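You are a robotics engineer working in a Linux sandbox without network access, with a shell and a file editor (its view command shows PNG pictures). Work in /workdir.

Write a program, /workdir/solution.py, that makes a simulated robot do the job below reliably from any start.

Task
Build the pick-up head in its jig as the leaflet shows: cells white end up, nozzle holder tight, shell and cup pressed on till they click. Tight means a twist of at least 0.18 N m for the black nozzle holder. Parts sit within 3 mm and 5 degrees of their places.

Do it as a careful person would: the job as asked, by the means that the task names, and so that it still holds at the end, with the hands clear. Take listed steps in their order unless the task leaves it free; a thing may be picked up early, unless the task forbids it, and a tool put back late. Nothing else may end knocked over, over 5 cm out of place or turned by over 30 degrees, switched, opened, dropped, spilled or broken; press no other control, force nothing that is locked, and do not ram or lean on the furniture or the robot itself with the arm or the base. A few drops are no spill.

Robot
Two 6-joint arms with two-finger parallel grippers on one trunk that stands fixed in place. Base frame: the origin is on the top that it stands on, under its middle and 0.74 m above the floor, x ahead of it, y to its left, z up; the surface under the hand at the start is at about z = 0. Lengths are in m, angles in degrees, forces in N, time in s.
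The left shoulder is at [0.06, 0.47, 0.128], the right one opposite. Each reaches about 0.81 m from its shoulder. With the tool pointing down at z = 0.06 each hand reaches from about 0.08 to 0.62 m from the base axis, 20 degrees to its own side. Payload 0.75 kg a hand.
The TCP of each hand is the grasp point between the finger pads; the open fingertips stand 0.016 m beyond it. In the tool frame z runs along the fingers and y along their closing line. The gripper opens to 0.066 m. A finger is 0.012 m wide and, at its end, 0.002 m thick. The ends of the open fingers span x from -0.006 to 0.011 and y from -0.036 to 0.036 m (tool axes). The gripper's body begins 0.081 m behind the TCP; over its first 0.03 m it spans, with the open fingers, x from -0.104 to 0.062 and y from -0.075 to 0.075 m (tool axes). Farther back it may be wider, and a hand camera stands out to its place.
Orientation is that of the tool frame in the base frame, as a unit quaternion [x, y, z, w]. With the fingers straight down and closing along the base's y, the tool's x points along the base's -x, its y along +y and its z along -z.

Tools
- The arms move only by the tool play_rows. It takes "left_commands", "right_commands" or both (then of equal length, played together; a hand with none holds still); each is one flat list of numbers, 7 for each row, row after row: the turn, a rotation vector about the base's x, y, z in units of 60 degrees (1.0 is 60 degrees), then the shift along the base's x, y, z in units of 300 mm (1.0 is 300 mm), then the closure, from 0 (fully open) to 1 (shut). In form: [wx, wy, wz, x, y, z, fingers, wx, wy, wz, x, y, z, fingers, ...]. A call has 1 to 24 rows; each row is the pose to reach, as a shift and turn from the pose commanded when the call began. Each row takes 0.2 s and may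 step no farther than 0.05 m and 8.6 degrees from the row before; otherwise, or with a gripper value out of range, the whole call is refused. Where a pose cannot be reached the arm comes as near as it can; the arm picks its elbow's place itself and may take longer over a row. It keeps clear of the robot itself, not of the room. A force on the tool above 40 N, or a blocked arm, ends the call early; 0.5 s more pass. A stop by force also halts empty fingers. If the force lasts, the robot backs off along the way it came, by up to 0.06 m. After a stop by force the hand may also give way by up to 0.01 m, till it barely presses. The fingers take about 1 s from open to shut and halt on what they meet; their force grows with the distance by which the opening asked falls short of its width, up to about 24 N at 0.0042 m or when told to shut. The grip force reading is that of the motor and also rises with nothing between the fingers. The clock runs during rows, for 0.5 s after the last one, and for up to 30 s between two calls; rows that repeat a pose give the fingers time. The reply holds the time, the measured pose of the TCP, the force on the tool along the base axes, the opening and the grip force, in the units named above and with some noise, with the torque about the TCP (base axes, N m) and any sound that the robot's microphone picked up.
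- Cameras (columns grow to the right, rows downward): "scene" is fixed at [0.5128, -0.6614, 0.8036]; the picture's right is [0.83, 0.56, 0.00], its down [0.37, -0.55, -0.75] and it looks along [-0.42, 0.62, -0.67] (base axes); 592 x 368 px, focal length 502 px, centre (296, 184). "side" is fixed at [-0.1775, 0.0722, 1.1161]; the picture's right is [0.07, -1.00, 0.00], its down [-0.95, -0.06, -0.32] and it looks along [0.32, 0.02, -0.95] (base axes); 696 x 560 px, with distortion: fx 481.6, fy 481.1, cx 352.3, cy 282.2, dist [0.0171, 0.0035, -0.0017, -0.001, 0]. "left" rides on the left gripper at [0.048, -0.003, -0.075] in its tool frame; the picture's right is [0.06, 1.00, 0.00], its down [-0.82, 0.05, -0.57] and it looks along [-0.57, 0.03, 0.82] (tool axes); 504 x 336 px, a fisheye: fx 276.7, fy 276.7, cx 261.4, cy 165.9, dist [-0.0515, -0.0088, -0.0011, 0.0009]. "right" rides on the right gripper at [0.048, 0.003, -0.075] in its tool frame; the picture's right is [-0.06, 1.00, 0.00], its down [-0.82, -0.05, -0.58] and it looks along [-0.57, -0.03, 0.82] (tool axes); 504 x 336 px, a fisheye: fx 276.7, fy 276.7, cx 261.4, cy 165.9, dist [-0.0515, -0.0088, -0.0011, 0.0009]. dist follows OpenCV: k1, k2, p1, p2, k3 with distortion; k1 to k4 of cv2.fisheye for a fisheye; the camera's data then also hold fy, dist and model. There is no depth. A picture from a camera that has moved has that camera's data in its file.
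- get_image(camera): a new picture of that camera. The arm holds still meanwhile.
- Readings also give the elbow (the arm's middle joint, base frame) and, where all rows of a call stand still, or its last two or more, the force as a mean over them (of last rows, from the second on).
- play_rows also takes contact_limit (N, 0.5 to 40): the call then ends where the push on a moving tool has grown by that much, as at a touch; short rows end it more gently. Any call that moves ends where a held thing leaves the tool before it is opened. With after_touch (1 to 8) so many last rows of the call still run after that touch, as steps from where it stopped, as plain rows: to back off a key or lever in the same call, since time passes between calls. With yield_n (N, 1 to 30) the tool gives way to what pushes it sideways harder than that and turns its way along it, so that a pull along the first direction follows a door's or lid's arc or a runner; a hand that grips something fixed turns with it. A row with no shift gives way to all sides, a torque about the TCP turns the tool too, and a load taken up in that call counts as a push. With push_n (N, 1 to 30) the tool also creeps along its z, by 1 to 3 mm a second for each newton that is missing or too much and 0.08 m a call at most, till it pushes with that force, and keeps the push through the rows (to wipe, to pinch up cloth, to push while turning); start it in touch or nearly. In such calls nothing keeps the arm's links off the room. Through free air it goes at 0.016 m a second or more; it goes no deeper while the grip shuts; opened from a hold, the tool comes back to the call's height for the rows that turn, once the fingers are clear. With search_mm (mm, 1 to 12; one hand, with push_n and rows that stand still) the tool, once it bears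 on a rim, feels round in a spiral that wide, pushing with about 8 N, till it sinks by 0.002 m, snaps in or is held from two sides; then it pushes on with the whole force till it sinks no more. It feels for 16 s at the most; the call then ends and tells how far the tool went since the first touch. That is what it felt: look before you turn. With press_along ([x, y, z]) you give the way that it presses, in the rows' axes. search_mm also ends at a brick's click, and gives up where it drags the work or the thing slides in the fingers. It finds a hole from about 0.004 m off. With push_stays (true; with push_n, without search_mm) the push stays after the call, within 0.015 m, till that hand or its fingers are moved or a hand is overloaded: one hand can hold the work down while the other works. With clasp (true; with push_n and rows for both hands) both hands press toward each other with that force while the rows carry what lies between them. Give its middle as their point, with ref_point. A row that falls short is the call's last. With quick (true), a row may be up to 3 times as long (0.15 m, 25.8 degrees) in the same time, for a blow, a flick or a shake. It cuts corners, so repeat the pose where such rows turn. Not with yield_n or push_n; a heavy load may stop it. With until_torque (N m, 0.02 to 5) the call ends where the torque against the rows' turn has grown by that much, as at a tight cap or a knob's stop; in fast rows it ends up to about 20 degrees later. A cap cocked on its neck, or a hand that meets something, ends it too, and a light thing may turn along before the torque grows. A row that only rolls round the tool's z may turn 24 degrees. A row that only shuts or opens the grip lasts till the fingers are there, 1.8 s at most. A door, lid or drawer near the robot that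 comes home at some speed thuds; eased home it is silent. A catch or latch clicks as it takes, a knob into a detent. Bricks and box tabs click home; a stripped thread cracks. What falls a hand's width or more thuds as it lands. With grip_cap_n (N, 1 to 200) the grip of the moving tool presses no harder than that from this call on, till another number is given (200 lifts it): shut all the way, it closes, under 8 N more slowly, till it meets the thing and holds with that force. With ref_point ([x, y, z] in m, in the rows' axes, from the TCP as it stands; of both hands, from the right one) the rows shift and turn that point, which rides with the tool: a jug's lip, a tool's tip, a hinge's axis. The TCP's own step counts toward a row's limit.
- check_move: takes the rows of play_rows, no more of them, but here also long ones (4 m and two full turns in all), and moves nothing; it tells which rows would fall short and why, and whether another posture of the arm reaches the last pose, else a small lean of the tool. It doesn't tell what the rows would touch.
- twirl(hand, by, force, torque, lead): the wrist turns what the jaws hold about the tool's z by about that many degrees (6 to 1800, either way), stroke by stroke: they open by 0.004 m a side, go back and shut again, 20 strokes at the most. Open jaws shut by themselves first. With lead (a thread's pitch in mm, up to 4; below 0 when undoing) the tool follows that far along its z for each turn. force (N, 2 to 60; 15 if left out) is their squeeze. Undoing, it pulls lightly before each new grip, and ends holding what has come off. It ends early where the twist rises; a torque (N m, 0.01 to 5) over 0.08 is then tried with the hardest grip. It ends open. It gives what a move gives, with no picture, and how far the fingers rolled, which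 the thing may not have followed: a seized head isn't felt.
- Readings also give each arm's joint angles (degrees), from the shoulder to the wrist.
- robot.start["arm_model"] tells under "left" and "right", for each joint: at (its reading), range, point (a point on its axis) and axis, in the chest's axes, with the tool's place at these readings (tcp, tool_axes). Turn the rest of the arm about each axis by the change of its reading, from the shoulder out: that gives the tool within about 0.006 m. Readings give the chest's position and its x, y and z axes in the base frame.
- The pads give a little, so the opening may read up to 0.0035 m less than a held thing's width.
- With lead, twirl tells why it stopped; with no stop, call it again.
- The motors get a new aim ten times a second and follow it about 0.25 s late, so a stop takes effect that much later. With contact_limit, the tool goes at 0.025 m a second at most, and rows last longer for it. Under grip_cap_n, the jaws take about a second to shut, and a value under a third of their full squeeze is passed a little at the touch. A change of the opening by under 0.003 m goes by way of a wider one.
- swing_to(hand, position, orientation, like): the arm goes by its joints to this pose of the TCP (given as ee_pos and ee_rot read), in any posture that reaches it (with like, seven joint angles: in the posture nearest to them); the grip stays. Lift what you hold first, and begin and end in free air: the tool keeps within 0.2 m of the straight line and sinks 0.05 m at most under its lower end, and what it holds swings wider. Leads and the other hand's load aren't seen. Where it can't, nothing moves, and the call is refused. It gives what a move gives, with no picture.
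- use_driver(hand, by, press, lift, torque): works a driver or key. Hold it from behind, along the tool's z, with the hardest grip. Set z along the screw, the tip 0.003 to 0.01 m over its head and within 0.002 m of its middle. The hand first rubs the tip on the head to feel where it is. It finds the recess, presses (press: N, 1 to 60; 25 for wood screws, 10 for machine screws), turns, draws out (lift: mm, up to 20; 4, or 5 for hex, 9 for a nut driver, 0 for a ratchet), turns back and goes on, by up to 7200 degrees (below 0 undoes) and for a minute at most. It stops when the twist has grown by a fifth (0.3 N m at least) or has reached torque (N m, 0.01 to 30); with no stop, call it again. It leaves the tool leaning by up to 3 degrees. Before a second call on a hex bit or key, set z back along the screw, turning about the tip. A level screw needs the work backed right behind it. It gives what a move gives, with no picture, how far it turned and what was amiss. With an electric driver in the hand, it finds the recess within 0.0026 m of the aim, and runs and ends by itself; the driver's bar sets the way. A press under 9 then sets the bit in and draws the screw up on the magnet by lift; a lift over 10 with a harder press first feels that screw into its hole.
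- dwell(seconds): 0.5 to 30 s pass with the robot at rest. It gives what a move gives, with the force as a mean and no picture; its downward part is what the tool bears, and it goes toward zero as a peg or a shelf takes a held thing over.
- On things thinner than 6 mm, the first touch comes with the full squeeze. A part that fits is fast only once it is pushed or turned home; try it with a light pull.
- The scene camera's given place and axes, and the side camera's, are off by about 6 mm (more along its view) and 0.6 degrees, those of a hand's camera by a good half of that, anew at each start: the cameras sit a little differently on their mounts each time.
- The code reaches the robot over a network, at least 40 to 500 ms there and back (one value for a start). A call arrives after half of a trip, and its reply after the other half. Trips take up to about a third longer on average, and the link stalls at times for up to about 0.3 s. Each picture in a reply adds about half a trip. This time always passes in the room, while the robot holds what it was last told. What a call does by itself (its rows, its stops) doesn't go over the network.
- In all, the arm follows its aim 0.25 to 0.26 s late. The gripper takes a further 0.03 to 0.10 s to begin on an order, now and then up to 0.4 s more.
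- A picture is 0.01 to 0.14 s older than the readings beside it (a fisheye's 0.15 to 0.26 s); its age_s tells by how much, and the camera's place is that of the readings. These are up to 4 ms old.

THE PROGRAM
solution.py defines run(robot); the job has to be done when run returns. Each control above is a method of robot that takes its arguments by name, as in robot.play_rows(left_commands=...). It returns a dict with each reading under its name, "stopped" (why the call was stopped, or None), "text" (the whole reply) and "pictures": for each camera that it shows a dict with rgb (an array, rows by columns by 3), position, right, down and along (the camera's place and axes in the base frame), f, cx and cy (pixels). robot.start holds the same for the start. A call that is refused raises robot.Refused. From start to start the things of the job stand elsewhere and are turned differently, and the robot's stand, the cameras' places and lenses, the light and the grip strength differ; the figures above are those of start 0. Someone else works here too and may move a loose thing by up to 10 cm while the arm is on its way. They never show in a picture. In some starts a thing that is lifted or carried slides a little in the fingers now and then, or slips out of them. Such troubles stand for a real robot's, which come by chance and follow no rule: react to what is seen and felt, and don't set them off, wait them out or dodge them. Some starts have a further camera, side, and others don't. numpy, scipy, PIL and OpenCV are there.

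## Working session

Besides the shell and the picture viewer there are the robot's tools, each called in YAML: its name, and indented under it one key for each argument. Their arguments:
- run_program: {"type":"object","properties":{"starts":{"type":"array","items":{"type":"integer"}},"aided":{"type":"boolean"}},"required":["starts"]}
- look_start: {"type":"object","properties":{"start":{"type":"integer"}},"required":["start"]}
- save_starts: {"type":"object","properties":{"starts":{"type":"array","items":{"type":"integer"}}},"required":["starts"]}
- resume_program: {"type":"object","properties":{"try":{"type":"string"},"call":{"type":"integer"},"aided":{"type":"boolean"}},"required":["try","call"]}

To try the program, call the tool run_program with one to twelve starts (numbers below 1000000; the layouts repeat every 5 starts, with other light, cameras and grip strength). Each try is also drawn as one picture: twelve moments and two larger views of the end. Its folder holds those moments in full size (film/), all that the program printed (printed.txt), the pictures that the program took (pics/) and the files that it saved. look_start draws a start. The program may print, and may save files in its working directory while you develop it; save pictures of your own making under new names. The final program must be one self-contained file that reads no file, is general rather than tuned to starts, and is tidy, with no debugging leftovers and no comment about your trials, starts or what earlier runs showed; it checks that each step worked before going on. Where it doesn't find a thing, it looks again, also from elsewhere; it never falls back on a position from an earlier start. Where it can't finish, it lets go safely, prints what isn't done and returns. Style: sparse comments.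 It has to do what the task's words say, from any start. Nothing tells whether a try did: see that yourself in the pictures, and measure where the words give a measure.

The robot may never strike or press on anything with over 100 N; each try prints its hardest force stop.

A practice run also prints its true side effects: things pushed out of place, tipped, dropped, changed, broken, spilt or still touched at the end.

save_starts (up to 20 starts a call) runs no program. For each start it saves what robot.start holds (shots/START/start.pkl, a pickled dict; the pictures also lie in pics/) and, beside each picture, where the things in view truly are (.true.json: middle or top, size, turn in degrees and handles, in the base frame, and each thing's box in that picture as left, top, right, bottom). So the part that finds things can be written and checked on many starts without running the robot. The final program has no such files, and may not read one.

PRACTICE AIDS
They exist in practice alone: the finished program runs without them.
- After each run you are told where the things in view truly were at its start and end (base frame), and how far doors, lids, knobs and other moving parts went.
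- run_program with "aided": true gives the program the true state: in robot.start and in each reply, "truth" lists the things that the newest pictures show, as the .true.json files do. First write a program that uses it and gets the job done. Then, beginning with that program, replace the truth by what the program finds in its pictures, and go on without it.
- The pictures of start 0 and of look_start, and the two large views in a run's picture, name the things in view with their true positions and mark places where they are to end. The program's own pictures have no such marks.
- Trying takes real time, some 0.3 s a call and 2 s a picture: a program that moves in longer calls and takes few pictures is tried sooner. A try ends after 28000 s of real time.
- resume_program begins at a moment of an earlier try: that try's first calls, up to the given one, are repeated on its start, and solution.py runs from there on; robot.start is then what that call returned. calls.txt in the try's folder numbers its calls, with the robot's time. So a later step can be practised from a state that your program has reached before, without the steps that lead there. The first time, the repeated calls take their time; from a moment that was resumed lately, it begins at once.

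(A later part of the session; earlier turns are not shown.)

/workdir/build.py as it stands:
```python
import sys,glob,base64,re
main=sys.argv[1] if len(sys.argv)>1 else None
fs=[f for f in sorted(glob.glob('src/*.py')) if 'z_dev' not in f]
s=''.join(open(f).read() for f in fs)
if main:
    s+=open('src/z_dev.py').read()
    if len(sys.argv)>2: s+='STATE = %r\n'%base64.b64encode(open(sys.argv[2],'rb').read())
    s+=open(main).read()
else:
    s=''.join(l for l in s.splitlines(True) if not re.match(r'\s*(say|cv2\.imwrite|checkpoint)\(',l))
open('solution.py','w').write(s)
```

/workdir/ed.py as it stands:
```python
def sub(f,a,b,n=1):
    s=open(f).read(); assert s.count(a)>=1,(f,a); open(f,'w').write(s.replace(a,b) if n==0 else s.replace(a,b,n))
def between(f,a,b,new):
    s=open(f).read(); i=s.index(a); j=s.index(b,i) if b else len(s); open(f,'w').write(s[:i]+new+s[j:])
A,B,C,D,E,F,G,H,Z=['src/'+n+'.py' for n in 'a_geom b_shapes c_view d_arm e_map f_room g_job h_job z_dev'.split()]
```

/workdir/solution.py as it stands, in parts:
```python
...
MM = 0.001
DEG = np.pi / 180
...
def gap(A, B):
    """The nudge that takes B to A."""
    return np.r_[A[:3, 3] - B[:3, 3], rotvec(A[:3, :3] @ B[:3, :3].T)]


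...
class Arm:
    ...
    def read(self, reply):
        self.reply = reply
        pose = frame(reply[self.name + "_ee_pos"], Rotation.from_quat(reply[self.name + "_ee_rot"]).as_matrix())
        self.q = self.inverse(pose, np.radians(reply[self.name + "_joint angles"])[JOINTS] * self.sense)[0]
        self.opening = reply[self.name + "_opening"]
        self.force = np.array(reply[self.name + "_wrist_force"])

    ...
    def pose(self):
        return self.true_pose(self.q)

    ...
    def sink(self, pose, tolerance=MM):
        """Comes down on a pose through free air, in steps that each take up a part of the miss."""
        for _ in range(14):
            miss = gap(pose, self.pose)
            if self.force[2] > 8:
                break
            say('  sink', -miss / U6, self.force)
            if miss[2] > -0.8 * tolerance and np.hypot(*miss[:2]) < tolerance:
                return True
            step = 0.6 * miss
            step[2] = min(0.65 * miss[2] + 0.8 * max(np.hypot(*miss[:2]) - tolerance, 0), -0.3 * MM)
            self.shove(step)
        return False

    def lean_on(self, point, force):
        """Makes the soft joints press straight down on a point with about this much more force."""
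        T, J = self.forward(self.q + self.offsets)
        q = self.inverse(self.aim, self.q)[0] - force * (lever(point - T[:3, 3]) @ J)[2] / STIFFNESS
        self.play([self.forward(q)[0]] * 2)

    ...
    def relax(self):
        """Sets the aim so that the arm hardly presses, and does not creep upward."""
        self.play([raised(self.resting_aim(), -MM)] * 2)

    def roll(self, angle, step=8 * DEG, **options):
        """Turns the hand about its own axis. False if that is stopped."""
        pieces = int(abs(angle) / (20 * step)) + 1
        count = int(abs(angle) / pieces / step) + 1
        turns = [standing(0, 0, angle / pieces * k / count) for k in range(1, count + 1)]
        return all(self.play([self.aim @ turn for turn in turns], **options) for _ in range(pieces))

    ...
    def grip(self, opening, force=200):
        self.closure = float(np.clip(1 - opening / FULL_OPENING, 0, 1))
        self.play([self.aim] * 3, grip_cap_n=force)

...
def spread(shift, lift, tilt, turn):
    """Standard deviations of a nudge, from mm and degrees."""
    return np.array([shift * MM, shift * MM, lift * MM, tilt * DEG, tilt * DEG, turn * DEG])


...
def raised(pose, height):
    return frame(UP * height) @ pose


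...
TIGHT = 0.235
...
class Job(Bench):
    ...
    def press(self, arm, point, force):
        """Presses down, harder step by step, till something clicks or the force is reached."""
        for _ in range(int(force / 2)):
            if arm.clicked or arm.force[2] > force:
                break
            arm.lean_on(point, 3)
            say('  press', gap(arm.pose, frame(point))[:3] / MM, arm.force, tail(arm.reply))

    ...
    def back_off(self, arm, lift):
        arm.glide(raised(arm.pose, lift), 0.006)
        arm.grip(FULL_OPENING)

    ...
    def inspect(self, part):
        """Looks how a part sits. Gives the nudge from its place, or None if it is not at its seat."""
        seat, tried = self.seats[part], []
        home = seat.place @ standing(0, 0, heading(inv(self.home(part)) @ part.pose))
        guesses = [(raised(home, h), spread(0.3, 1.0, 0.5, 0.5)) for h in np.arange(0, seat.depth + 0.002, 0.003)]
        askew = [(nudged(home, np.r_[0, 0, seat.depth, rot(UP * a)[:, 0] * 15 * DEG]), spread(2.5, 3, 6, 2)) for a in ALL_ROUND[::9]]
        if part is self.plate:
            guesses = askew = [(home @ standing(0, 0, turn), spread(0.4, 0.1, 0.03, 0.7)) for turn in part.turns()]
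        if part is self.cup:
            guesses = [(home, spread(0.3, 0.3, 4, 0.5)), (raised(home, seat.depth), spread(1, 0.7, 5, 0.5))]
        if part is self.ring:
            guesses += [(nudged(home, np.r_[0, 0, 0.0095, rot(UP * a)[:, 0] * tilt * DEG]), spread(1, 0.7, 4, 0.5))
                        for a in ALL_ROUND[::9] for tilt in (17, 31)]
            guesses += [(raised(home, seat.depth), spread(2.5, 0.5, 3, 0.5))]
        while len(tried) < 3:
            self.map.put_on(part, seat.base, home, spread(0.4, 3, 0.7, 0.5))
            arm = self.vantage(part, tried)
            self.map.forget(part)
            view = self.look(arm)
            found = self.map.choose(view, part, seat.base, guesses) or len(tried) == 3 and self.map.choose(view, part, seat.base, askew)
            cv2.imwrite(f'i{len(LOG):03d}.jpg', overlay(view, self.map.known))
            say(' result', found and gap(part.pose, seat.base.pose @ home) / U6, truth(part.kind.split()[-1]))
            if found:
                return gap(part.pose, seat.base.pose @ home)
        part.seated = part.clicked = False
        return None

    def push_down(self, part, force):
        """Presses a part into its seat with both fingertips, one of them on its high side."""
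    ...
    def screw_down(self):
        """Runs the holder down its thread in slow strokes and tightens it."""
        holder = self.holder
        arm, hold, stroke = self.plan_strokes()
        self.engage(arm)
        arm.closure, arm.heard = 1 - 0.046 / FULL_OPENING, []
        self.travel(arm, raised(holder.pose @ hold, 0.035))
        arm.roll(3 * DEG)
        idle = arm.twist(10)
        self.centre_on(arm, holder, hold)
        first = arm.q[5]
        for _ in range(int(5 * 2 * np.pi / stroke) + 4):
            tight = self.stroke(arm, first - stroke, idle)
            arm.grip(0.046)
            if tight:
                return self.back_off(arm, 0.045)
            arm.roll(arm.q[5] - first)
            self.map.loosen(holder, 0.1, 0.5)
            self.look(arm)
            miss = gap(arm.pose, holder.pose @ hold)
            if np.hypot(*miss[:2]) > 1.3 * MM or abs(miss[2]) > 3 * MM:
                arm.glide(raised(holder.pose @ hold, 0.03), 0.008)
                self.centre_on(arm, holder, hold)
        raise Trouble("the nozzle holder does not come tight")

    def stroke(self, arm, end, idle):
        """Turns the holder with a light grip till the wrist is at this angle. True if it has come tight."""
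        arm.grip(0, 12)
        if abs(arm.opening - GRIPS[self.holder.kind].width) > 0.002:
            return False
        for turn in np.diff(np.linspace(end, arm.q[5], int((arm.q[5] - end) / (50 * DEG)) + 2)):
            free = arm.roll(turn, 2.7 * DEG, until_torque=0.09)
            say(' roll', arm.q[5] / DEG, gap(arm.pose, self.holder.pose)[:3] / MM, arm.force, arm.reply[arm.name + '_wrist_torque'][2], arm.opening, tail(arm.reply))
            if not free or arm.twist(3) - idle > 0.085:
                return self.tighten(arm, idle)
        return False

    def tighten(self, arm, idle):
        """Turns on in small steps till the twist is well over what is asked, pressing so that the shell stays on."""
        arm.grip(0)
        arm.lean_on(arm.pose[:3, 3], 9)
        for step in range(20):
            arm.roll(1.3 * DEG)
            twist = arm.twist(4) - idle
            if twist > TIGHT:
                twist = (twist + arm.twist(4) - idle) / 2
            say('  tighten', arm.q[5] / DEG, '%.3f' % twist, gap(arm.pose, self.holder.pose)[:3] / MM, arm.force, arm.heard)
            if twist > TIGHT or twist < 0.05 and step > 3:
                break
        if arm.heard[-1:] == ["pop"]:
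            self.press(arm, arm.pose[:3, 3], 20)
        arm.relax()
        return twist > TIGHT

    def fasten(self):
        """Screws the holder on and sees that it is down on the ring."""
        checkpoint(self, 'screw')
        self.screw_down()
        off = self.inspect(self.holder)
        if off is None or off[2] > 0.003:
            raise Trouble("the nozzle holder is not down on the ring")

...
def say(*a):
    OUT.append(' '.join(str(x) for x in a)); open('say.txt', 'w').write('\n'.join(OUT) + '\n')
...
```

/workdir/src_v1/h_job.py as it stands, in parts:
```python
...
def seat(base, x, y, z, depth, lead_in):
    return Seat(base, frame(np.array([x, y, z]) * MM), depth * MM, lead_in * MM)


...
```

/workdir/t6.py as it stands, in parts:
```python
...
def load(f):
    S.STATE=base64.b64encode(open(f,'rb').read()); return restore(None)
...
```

```bash
cd /workdir && sed -n 262,273p src/h_job.py; for s in 0 1 2 3 4 5 7 13 17; do echo "== $s"; awk '/checkpoint 7/{f=1} f' runs/046_start$s/say.txt | grep -v "sink\|look\|route\|  step" | cut -c1-200 | sed 's/None |//g; s/  */ /g' | grep -v " press" ; done
```

```text
    def press(self, arm, point, force):
        """Presses down, harder step by step, till something clicks or the force is reached."""
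        for _ in range(int(force / 2)):
            if arm.clicked or arm.force[2] > force:
                break
            arm.lean_on(point, 3)
            say('  press', gap(arm.pose, frame(point))[:3] / MM, arm.force, tail(arm.reply))

    def let_go(self, arm):
        arm.relax()
        arm.grip(arm.opening + min(0.008, arm.opening))
== 0
== checkpoint 7 call 765 t None
pick cup right 0.93 lean 11.999999999999986 yaw 71.13245799820518
 held 0.015 24.4 [ 8.55 -0. 18.49] [-12.09 0. ]
insert cup 0.36
 merits [0.82 0.82]
 result [-0.11 -3.1 5.52 3.3 0.09 0. ] [([0.14, 0.09, 0.134], 1)]
push cup 2.1049984665561516 left 88.5949094672383 overhang 0.0036320995179313035 0.005925998883223746
 merits [0.8 0.83]
 result [-3.12 0.45 5.49 -2.05 -4.32 0. ] [([0.14, 0.09, 0.134], 0)]
push cup 0.09150622749118512 left -20.285161351700648 overhang 0.003929886142659038 0.006043411234811228
 merits [0.8 0.78]
 result [-0.12 0.08 -0.01 1.03 -0.42 0. ] [([0.14, 0.09, 0.134], 0)]
== 1
== checkpoint 7 call 715 t None
pick cup right 0.12 lean 0.0 yaw 90.96547678108064
 held 0.0144 33.0 [ 3.18 0. 18.07] [ 0.17 -0. ]
insert cup 0.25
 merits [0.83 0.8 ]
 result [-0.15 0.19 0.24 -4. -0.82 0. ] [([0.09, 0.04, 0.135], 1)]
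push cup 0.271847303747292 right -75.9230378479499 overhang 0.0009080166291633704 0.0007271679506613941
 merits [0.77 0.79]
 result [-3.45 -0.64 5.26 0.85 -5.69 0. ] [([0.09, 0.04, 0.134], 0)]
push cup 0.3109928122414936 right 9.235897381325579 overhang 0.004506026805832965 0.005909633818804428
 merits [0.8 0.81]
 result [ 0.44 -3. 5.58 4. 0.02 0. ] [([0.09, 0.04, 0.134], 0)]
push cup 0.23729572482241393 right 93.26950799225385 overhang 0.003674230695534549 0.006066540595626346
 merits [0.74 0.72]
 result [-0.11 0.12 -0.03 -0.48 0.28 0. ] [([0.09, 0.04, 0.134], 0)]
== 2
== checkpoint 7 call 554 t None
pick cup right 0.94 lean 11.999999999999986 yaw 80.69411906133367
 held 0.0146 31.8 [ 6.86 0. 16.96] [-11.61 -0. ]
insert cup 0.5
 merits [0.81 0.83]
 result [-0.35 -2.97 5.54 2.93 0.15 0. ] [([0.14, 0.09, 0.134], 3)]
push cup 2.117830280781365 left 91.04271503569574 overhang 0.003440971567239359 0.005908476248085399
 merits [0.78 0.82]
 result [-3. 0.84 5.52 -2.21 -3.27 0. ] [([0.14, 0.09, 0.134], 0)]
push cup 0.09445446800582215 left -22.963049121661047 overhang 0.003759734614625508 0.005969611860609115
 merits [0.78 0.81]
 result [ 0.59 2.97 5.5 -5.33 1.05 0. ] [([0.14, 0.09, 0.134], 0)]
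push cup 0.10311677421694865 left -103.5025198718887 overhang 0.003959377259752624 0.006123014243971939
 merits [0.77 0.74]
 result [-0.02 0. 0.03 -0.21 1.8 0. ] [([0.14, 0.09, 0.134], 0)]
== 3
== checkpoint 7 call 650 t None
pick cup right 0.14 lean 0.0 yaw 100.09476698046196
 held 0.0148 28.2 [ 3.39 -0. 18.55] [-0.15 0. ]
insert cup 0.21
 merits [0.82 0.77]
 result [-0.06 0.08 0.13 -2.55 -0.83 0. ] [([0.09, 0.04, 0.135], 1)]
push cup 0.35171291631724316 right -70.95815125635913 overhang 0.0005369475945917 0.0004600056156868655
 merits [0.81 0.82]
 result [-3.04 -1.14 5.43 1.52 -3.63 0. ] [([0.09, 0.04, 0.134], 0)]
push cup 0.43595500043846536 right 16.231381470939684 overhang 0.0038836097738610014 0.005906146944919106
 merits [0.84 0.84]
 result [ 0.37 -2.71 5.66 2.7 0.75 0. ] [([0.09, 0.04, 0.134], 0)]
push cup 0.2974446291802507 right 98.58918239835577 overhang 0.0031818554105261746 0.006008527242514706
 merits [0.84 0.84]
 result [-2.79 -0.66 5.56 0.57 -3.77 0.01] [([0.09, 0.04, 0.134], 0)]
push cup 0.41172898916434564 right 6.121177114769828 overhang 0.003488231742508697 0.006022564050793485
 merits [0.78 0.78]
 result [-0.02 -0.07 -0.02 -0.93 0.11 0. ] [([0.09, 0.04, 0.134], 0)]
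== 4
== checkpoint 7 call 714 t None
pick cup left 2.12 lean 27.999999999999993 yaw 250.96000795704242
 held 0.0147 21.1 [11.62 -0. 16.05] [-26.76 0. ]
insert cup 0.37
 merits [0.83 0.81]
 result [ 0.11 -0.11 -0.03 0.64 -0.98 0. ] [([0.01, -0.14, 0.134], 1)]
push cup 0.02981638693568879 right 48.07925601585424 overhang 0.00021884040918046903 0.00011818480304782997
 merits [0.8 0.8]
 result [ 2.23 -2.36 5.49 4.57 2.48 0. ] [([0.01, -0.14, 0.134], 0)]
push cup 0.10265569073805322 right 129.3514949438903 overhang 0.004135688493821063 0.006065016975208792
 merits [0.8 0.81]
 result [-2.21 -2.38 5.46 3.77 -3.36 0.01] [([0.01, -0.14, 0.134], 0)]
push cup 0.0918803544184025 right 50.15206100970717 overhang 0.004128685282768378 0.006037621678482166
 merits [0.82 0.8 ]
 result [ 0.09 -0.05 -0.04 1.04 -0.88 0. ] [([0.01, -0.14, 0.134], 0)]
== 5
== checkpoint 7 call 571 t None
pick cup right 0.97 lean 11.999999999999986 yaw 71.97346628747803
 held 0.0148 32.4 [ 7.29 0. 18.07] [-11.91 -0. ]
insert cup 0.4
 merits [0.83 0.81]
 result [-0.03 0.07 0.09 -2.14 -0.4 0. ] [([0.14, 0.09, 0.135], 0)]
push cup 2.135632034785707 left -76.10152227224434 overhang 0.0004229603888632763 0.00036074251174116403
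 merits [0.84 0.77]
 result [ 0.01 0.02 0.04 0.54 -1.31 0. ] [([0.14, 0.09, 0.134], 0)]
== 7
== checkpoint 7 call 632 t None
pick cup right 0.93 lean 11.999999999999986 yaw 80.27926433516075
 held 0.0148 22.4 [ 6.47 -0. 17.94] [-11.71 0. ]
insert cup 0.36
 merits [0.81 0.82]
 result [-0.5 -2.85 5.71 3.56 -0.07 0. ] [([0.14, 0.09, 0.134], 0)]
push cup 2.1042541598850804 left 86.34340058869492 overhang 0.003457572212966004 0.0061510952877784665
 merits [0.82 0.76]
 result [-0.09 -0.04 -0.02 -0.04 1.31 0. ] [([0.14, 0.09, 0.134], 0)]
== 13
== checkpoint 7 call 701 t None
pick cup right 0.12 lean 0.0 yaw 89.78236369349412
 held 0.0144 33.4 [ 3.97 0. 18.9 ] [ 0.17 -0. ]
insert cup 0.21
 merits [0.8 0.83]
 result [ 1.46 -2.82 5.54 3.03 2.05 0.01] [([0.09, 0.04, 0.134], 1)]
push cup 0.32114624844519174 right 119.158693258481 overhang 0.0037703897614158907 0.005987647076580064
 merits [0.82 0.82]
 result [-2.69 -1.48 5.47 1.79 -3.57 0. ] [([0.09, 0.04, 0.134], 0)]
push cup 0.36930931299136227 right 30.81621934659926 overhang 0.0037167935898977053 0.005952885998015262
 merits [0.8 0.82]
 result [ 1.54 -2.65 5.63 2.07 1.46 0. ] [([0.09, 0.04, 0.134], 0)]
push cup 0.3009624605225429 right 116.95864524262107 overhang 0.0034685907846551934 0.005946180497675171
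 merits [0.82 0.8 ]
 result [ 0.08 -0.08 0.07 -1.29 2.43 0. ] [([0.09, 0.04, 0.134], 0)]
== 17
== checkpoint 7 call 582 t None
pick cup right 0.95 lean 11.999999999999986 yaw 71.16932330669546
 held 0.0148 24.0 [ 8.06 -0. 18.92] [-11.91 0. ]
insert cup 0.32
 merits [0.84 0.83]
 result [-0.08 0.07 0.06 -1.51 0.15 0. ] [([0.14, 0.09, 0.134], 1)]
push cup 2.1217374957432744 left -87.12038579865909 overhang 0.00032092456245742964 0.00025468763040718476
 merits [0.77 0.79]
 result [-2.91 -0.08 5.71 -0.83 -3.24 0. ] [([0.14, 0.09, 0.134], 0)]
push cup 0.08783243641240558 left -1.0747175742756785 overhang 0.0034567073587894615 0.0061001840601974736
 merits [0.83 0.84]
 result [-0.2 2.96 5.63 -4.07 -0.03 0. ] [([0.14, 0.09, 0.134], 0)]
push cup 0.1286445043148092 left -86.98475250660792 overhang 0.0036552021608880054 0.0061133548088182915
 merits [0.77 0.79]
 result [-2.96 0.03 5.71 -0.51 -2.81 0. ] [([0.14, 0.09, 0.134], 0)]
push cup 0.08744244992576476 left -0.8612218563903424 overhang 0.003429846803902696 0.0060511118010378
 merits [0.83 0.82]
 result [-0.03 -0.06 0.08 1.82 -0.22 0. ] [([0.14, 0.09, 0.134], 0)]
```

```bash
cd /workdir && awk '/checkpoint screw/{f=1} /checkpoint 7/{f=0} f' runs/046_start0/say.txt | grep "tighten\|press\|result\|strokes" | cut -c1-150 | sed 's/None |//g; s/  */ /g; s/\(\.[0-9][0-9][0-9]\)[0-9]\{4,\}/\1/g'; for s in 1 2 3 4 5 7 13 17; do echo "== $s"; grep tighten runs/046_start$s/say.txt | awk '{printf "%s ", $3}'; grep tighten runs/046_start$s/say.txt | tail -1 | cut -c30-; done; for d in runs/04[0-5]_*; do [ -f $d/say.txt ] && grep -q tighten $d/say.txt && { echo -n "${d:5} "; grep tighten $d/say.txt | awk '{printf "%s ", $3}'; grep tighten $d/say.txt | tail -1 | grep -o "\['.*" ; echo; }; done | grep .
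```

```text
strokes -0.255 left 180.0
 tighten 83.990 0.070 [-1.15 -0.17 21.71] [-0.4 -1.2 8. ] []
 tighten 82.871 0.135 [-1.07 -0.37 21.79] [-0.1 2.8 6. ] []
 tighten 82.100 0.179 [-1.08 -0.36 21.67] [ 0.1 -0.3 8.3] []
 tighten 80.756 0.186 [-1.08 -0.26 21.67] [ 0.6 -1.5 8.9] []
 tighten 79.536 0.206 [-1.07 -0.17 21.69] [ 0.2 -1. 8.5] []
 tighten 78.221 0.193 [-1.06 -0.18 21.69] [ 0. -0.9 8.9] []
 tighten 76.945 0.219 [-1.05 -0.06 21.61] [ 0.1 -2.4 8.8] []
 tighten 75.616 0.214 [-0.95 -0.17 21.7 ] [-0.4 1.5 7. ] []
 tighten 74.416 0.223 [-0.95 -0.18 21.6 ] [-1.1 2.1 6.8] []
 tighten 72.650 0.185 [-1.04 -0.09 21.42] [-0.2 -0.6 10.3] []
 tighten 70.908 0.129 [-1.33 0.1 21.33] [-0.8 -0.1 11.8] []
 tighten 70.017 0.141 [-1.36 0.12 21.09] [-0.2 0.8 8.7] []
 tighten 68.576 0.143 [-1.54 0.21 21.03] [-0.4 -0.6 8.6] []
 tighten 67.391 0.146 [-1.75 0.22 20.91] [-1.7 1.3 9.7] []
 tighten 66.070 0.131 [-1.87 0.33 20.78] [-0.8 1.4 8.4] []
 tighten 64.959 0.165 [-1.86 0.32 20.8 ] [-0.6 0.4 9. ] []
 tighten 63.739 0.198 [-1.85 0.31 20.72] [-1. 0.4 7.6] []
 tighten 62.570 0.198 [-1.64 0.41 20.71] [-1.5 1.6 7.8] []
 tighten 61.432 0.203 [-1.54 0.41 20.61] [0.5 0.3 9.5] []
 tighten 59.849 0.232 [-1.34 0.4 20.61] [-1. 1.5 6.1] []
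 tighten 85.346 0.085 [-0.06 0.46 20.08] [ 1.5 -1.7 9.4] ['pop', 'snap']
 tighten 84.341 0.253 [-0.06 0.37 20.08] [ 0.1 -0.4 8.1] ['pop', 'snap']
 result [ 0.07 -0.01 0.29 -0.06 -0.1 -0. ] [([0.14, 0.09, 0.107], 0)]
== 1
0.018 0.100 0.137 0.157 0.174 0.189 0.208 0.213 0.212 0.240 240 [-0.23  0.21 23.35] [-1.   0.8  7.6] []
== 2
0.167 0.184 0.193 0.226 0.218 0.240 0.240 [ 2.01  0.85 22.29] [-1.1  0.5  6.4] []
== 3
0.071 0.114 0.131 0.136 0.168 0.188 0.204 0.218 0.214 0.231 0.256 .256 [-0.79  0.31 23.2 ] [ 0.1 -1.6  8.5] []
== 4
0.051 0.125 0.135 0.188 0.188 0.186 0.234 0.245  0.245 [-0.94  0.03 22.54] [0.6 0.1 5.1] []
== 5
0.112 0.164 0.152 0.198 0.196 0.223 0.219 0.241 0.241 [ 2.54  0.82 20.26] [ 1.6 -0.8  6.2] []
== 7
0.059 0.176 0.186 0.178 0.204 0.218 0.216 0.223 0.230 0.221 0.231 0.236 .236 [-2.03  0.97 24.66] [-0.6  3.9  8. ] []
== 13
0.073 0.121 0.128 0.168 0.160 0.183 0.205 0.220 0.222 0.238 .238 [ 0.91 -0.48 23.85] [-0.7 -1.6  7.6] ['snap']
== 17
0.047 0.094 0.143 0.127 0.168 0.134 0.168 0.162 0.222 0.210 0.198 0.233 0.239 .239 [ 0.34  0.22 24.43] [-1.1  1.6  7.5] []
041_start11 0.028 0.088 0.111 0.131 0.168 0.178 0.201 0.205 0.226 0.226 0.234 0.283 ['snap']
041_start13 0.038 0.101 0.126 0.128 0.150 0.172 0.167 0.230 0.219 0.231 0.279 
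041_start6 0.055 0.141 0.149 0.172 0.183 0.201 0.227 0.223 0.231 0.289 
041_start8 0.075 0.121 0.107 0.130 0.205 0.178 0.213 0.197 0.276 
043_start10 0.066 0.072 0.055 0.002 0.053 0.062 0.044 0.069 0.162 0.171 0.209 0.208 0.207 0.237 
043_start14 0.094 0.124 0.142 0.162 0.177 0.167 0.218 0.209 0.203 0.231 0.224 0.244 ['snap']
043_start2 0.087 0.125 0.157 0.148 0.204 0.214 0.220 0.227 0.246 
043_start9 0.031 0.064 0.083 0.149 0.162 0.119 0.201 0.177 0.232 0.201 0.245 0.137 0.225 0.271 ['pop', 'snap']
044_start12 0.153 0.159 0.143 0.197 0.181 0.222 0.221 0.218 0.237 
044_start15 0.128 0.167 0.182 0.202 0.232 0.224 0.238 
044_start16 0.058 0.162 0.164 0.172 0.196 0.214 0.220 0.246 
044_start18 0.042 0.142 0.161 0.217 0.215 0.222 0.173 0.226 0.187 0.214 0.222 0.216 0.270 
044_start2 0.057 0.082 0.076 0.091 0.069 0.076 0.071 0.085 0.094 0.080 0.087 0.094 0.083 0.070 0.080 0.075 0.072 0.084 0.075 0.079 0.094 0.124 0.165 0.169 0.175 0.194 0.230 0.227 0.254 
044_start3 0.038 0.070 0.096 0.118 0.170 0.179 0.168 0.194 0.228 0.211 0.216 0.217 0.233 0.268 
```

```bash
cd /workdir && cat > t40.py <<'E'
import pickle,sys,numpy as np
start,LOG=pickle.load(open('runs/'+sys.argv[1]+'/log.pkl','rb'))
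a,b=int(sys.argv[2]),int(sys.argv[3])
last=None
for i,(n,k,o) in enumerate(LOG[a:b],a):
    t={x['name']:x for x in o.get('truth',[])}
    s=' '.join(f"{nm[:6]}:{x['centre']},{x.get('turn')},{x['tilt']}" for nm,x in t.items() if any(w in nm for w in sys.argv[4:]))
    h=[l for l in o['text'].split('\n') if l.startswith('heard')]
    if s!=last or h: print(i,n,o.get('left_joint angles',[0]*7)[6],o.get('left_opening'),o.get('left_grip_force'),o.get('left_wrist_force'),o.get('left_wrist_torque'),s,h)
    last=s
E
grep -n "checkpoint" runs/046_start0/say.txt; python3 t40.py 046_start0 560 765 shell holder jig plate | cut -c1-260 | tail -40
```

```text
27:== checkpoint 0 call 35 t None
101:== checkpoint 1 call 104 t None
157:== checkpoint 2 call 156 t None
222:== checkpoint 3 call 215 t None
272:== checkpoint 4 call 261 t None
319:== checkpoint 5 call 303 t None
416:== checkpoint 6 call 398 t None
466:== checkpoint screw call 443 t None
572:== checkpoint 7 call 765 t None
560 play_rows -44.2 0.032 10.5 [-0.5, 0.6, 0.5] [-0.01, 0.0, 0.04] white :[0.14, 0.09, 0.056],None,0 black :[0.139, 0.09, 0.109],None,0 grey e:[0.14, 0.09, 0.018],None,0 []
563 play_rows -88.9 0.032 10.9 [0.8, 2.0, 0.4] [-0.19, -0.14, -0.01] white :[0.139, 0.09, 0.056],None,1 black :[0.139, 0.091, 0.109],None,1 grey e:[0.14, 0.09, 0.018],None,1 []
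567 play_rows -89.1 0.046 0.0 [1.2, -1.0, -0.3] [0.06, 0.01, 0.03] white :[0.14, 0.09, 0.055],None,0 black :[0.14, 0.09, 0.108],None,0 grey e:[0.14, 0.09, 0.018],None,0 []
571 play_rows 89.8 0.0323 10.4 [-0.3, 1.3, 0.2] [-0.04, -0.04, 0.03] white :[0.14, 0.09, 0.055],None,0 black :[0.14, 0.091, 0.108],None,0 grey e:[0.14, 0.09, 0.018],None,0 []
576 play_rows 0.9 0.0323 11.2 [0.9, -1.7, 0.5] [0.09, 0.04, 0.08] white :[0.14, 0.09, 0.055],None,0 black :[0.14, 0.09, 0.108],None,0 grey e:[0.14, 0.09, 0.018],None,0 []
580 play_rows -44.0 0.0323 10.6 [0.2, 1.5, -0.5] [-0.12, -0.12, 0.03] white :[0.14, 0.09, 0.056],None,0 black :[0.14, 0.091, 0.108],None,0 grey e:[0.14, 0.09, 0.018],None,0 []
581 play_rows -44.0 0.0323 10.8 [0.5, 1.7, 0.1] [-0.12, -0.07, 0.0] white :[0.14, 0.09, 0.056],None,0 black :[0.14, 0.09, 0.108],None,0 grey e:[0.14, 0.09, 0.018],None,0 []
584 play_rows -88.6 0.0323 10.7 [1.6, -1.1, -0.3] [-0.14, -0.08, 0.04] white :[0.14, 0.09, 0.056],None,1 black :[0.14, 0.091, 0.108],None,1 grey e:[0.14, 0.09, 0.018],None,1 []
588 play_rows -89.2 0.0462 0.1 [-0.7, 0.3, -0.8] [-0.14, -0.03, -0.01] white :[0.14, 0.09, 0.055],None,0 black :[0.14, 0.09, 0.107],None,0 grey e:[0.14, 0.09, 0.018],None,0 []
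592 play_rows 90.2 0.0323 10.4 [0.5, -1.5, 0.1] [0.03, -0.01, -0.03] white :[0.14, 0.09, 0.055],None,0 black :[0.14, 0.091, 0.108],None,0 grey e:[0.14, 0.09, 0.018],None,0 []
593 play_rows 45.9 0.0323 10.7 [0.4, -0.6, -0.1] [-0.05, -0.04, 0.04] white :[0.14, 0.09, 0.055],None,0 black :[0.14, 0.09, 0.107],None,0 grey e:[0.14, 0.09, 0.018],None,0 []
596 play_rows 45.9 0.0323 10.5 [-0.3, -0.6, -0.5] [-0.07, -0.04, 0.04] white :[0.14, 0.09, 0.055],None,0 black :[0.14, 0.091, 0.107],None,0 grey e:[0.14, 0.09, 0.018],None,0 []
601 play_rows -44.1 0.0323 11.2 [0.3, 0.0, 0.2] [-0.01, 0.0, 0.06] white :[0.14, 0.09, 0.056],None,0 black :[0.14, 0.091, 0.107],None,0 grey e:[0.14, 0.09, 0.018],None,0 []
605 play_rows -88.7 0.0323 10.8 [0.6, 1.4, 0.5] [-0.02, -0.02, 0.07] white :[0.14, 0.091, 0.056],None,1 black :[0.14, 0.091, 0.107],None,1 grey e:[0.14, 0.09, 0.018],None,1 []
609 play_rows -89.2 0.0462 0.2 [-0.6, 2.6, -0.7] [-0.07, -0.06, -0.03] white :[0.14, 0.09, 0.055],None,0 black :[0.14, 0.09, 0.107],None,0 grey e:[0.14, 0.09, 0.018],None,0 []
628 play_rows 84.6 0.032 23.2 [-0.2, -0.2, 6.8] [0.02, 0.01, -0.02] white :[0.14, 0.09, 0.055],None,0 black :[0.14, 0.09, 0.107],None,0 grey e:[0.14, 0.09, 0.017],None,0 []
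738 play_rows 60.1 0.046 0.0 [0.2, -1.0, 0.8] [0.2, -0.02, 0.0] white :[0.14, 0.09, 0.055],None,0 black :[0.14, 0.09, 0.107],None,0 grey e:[0.14, 0.09, 0.018],None,0 []
741 play_rows 90.7 0.0315 10.9 [-0.9, 3.2, 0.2] [-0.24, 0.0, 0.04] white :[0.14, 0.09, 0.055],None,0 black :[0.14, 0.091, 0.107],None,0 grey e:[0.14, 0.09, 0.018],None,0 []
742 play_rows 85.4 0.0315 10.5 [0.5, -2.1, 0.4] [0.14, -0.01, 0.01] white :[0.14, 0.09, 0.055],None,0 black :[0.14, 0.091, 0.107],None,0 grey e:[0.14, 0.09, 0.018],None,0 ['heard: pop']
743 play_rows 85.4 0.031 23.4 [-1.1, -2.6, 1.4] [0.21, -0.02, 0.04] white :[0.14, 0.09, 0.055],None,0 black :[0.14, 0.091, 0.107],None,0 grey e:[0.14, 0.09, 0.018],None,0 ['heard: snap']
746 play_rows 85.4 0.031 23.3 [-0.2, -2.6, 9.7] [0.25, 0.06, 0.11] white :[0.14, 0.09, 0.055],None,0 black :[0.14, 0.09, 0.107],None,0 grey e:[0.14, 0.09, 0.017],None,0 []
760 play_rows 84.6 0.046 0.2 [0.1, -2.4, 1.8] [0.12, -0.03, -0.02] white :[0.14, 0.09, 0.055],None,0 black :[0.14, 0.09, 0.107],None,0 grey e:[0.14, 0.09, 0.018],None,0 []
```

```bash
cd /workdir && cp -r src src_v4 && cat > e1.py <<'E'
from ed import *
sub(H,"""            guesses = [(home, spread(0.3, 0.3, 4, 0.5)), (raised(home, seat.depth), spread(1, 0.7, 5, 0.5))]
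""","""            guesses = [(home, spread(0.3, 0.3, 4, 0.5)), (raised(home, seat.depth), spread(0.5, 0.7, 5, 0.5))][:2 - part.clicked]
""")
sub(H,"""        first = arm.q[5]
        for _ in range(int(5 * 2 * np.pi / stroke) + 4):
            tight = self.stroke(arm, first - stroke, idle)
            arm.grip(0.046)
            if tight:
                return self.back_off(arm, 0.045)
            arm.roll(arm.q[5] - first)
""","""        first, snug = arm.q[5], 0
        for _ in range(int(5 * 2 * np.pi / stroke) + 6):
            twist = self.tighten(arm, idle) if snug or self.stroke(arm, first - stroke, idle) else 0
            arm.grip(0.046)
            # Where the pads slip again and again, a smaller margin has to do.
            if twist > max(TIGHT - 0.012 * snug, 0.198):
                self.back_off(arm, 0.045)
                return arm.heard[-1:] != ["pop"]
            snug = (snug + 1) * (twist > 0.15)
            arm.roll(arm.q[5] - first)
""")
sub(H,'''"""Runs the holder down its thread in slow strokes and tightens it."""''','''"""Runs the holder down its thread in slow strokes and tightens it. False if that has pulled the shell loose."""''')
sub(H,"True if it has come tight.","True if it has met the ring.")
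sub(H,"""                return self.tighten(arm, idle)
        return False
""","""                return True
        return False
""")
between(H,"    def tighten(self","    def fasten(",'''    def tighten(self, arm, idle):
        """Turns on in small steps, pressing so that the shell stays on, till it is tight or the pads slip. Gives the twist reached."""
        arm.grip(0)
        arm.lean_on(arm.pose[:3, 3], 9)
        twists, reached = [0], 0
        for step in range(20):
            arm.roll(1.3 * DEG)
            twists.append(arm.twist(4) - idle)
            if twists[-1] > TIGHT:
                twists.append(arm.twist(4) - idle)
            reached = max(reached, np.mean(twists[-2:]))
            say('  tighten', arm.q[5] / DEG, '%.3f' % twists[-1], '%.3f' % reached, gap(arm.pose, self.holder.pose)[:3] / MM, arm.force, arm.heard)
            if reached > TIGHT or step > 3 and twists[-1] < max(reached - 0.06, 0.05):
                break
        if arm.heard[-1:] == ["pop"]:
            self.press(arm, arm.pose[:3, 3], 20)
        arm.relax()
        return reached

''')
sub(H,"""        self.screw_down()
""","""        if not self.screw_down():
            self.push_down(self.holder, 30)
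""")
E
python3 e1.py && python3 build.py x_all.py && python3 -c "import ast;ast.parse(open('solution.py').read())" && cat x_all.py | head -20; ls *.py | tr '\n' ' '
```

```text
_run = run
def run(robot):
    tap = Tap(robot)
    try:
        if STATE:
            job = restore(tap)
            try: job.build(); print('done')
            except Trouble as e: print('TROUBLE', e); say('TROUBLE', e)
            job.withdraw()
        else: _run(tap)
        for a in ('left', 'right'): tap.get_image(camera=a)
    finally: pickle.dump((robot.start, LOG), open('log.pkl', 'wb'))
ba.py build.py cam.py e1.py ed.py errm.py explore.py fing.py jigba.py kin.py lst.py mont.py plot.py replay.py solution.py st.py t1.py t10.py t11.py t12.py t13.py t14.py t15.py t16.py t17.py t18.py t19.py t2.py t20.py t21.py t22.py t23.py t24.py t25.py t26.py t27.py t28.py t29.py t3.py t30.py t31.py t32.py t33.py t34.py t35.py t36.py t37.py t38.py t4.py t40.py t5.py t6.py t7.py t8.py t9.py x_all.py x_cell.py x_cup.py x_hold.py x_id.py x_lib.py x_probe.py x_probe2.py x_ring.py x_sag.py x_screw.py x_shell.py x_survey.py x_tq.py 
```

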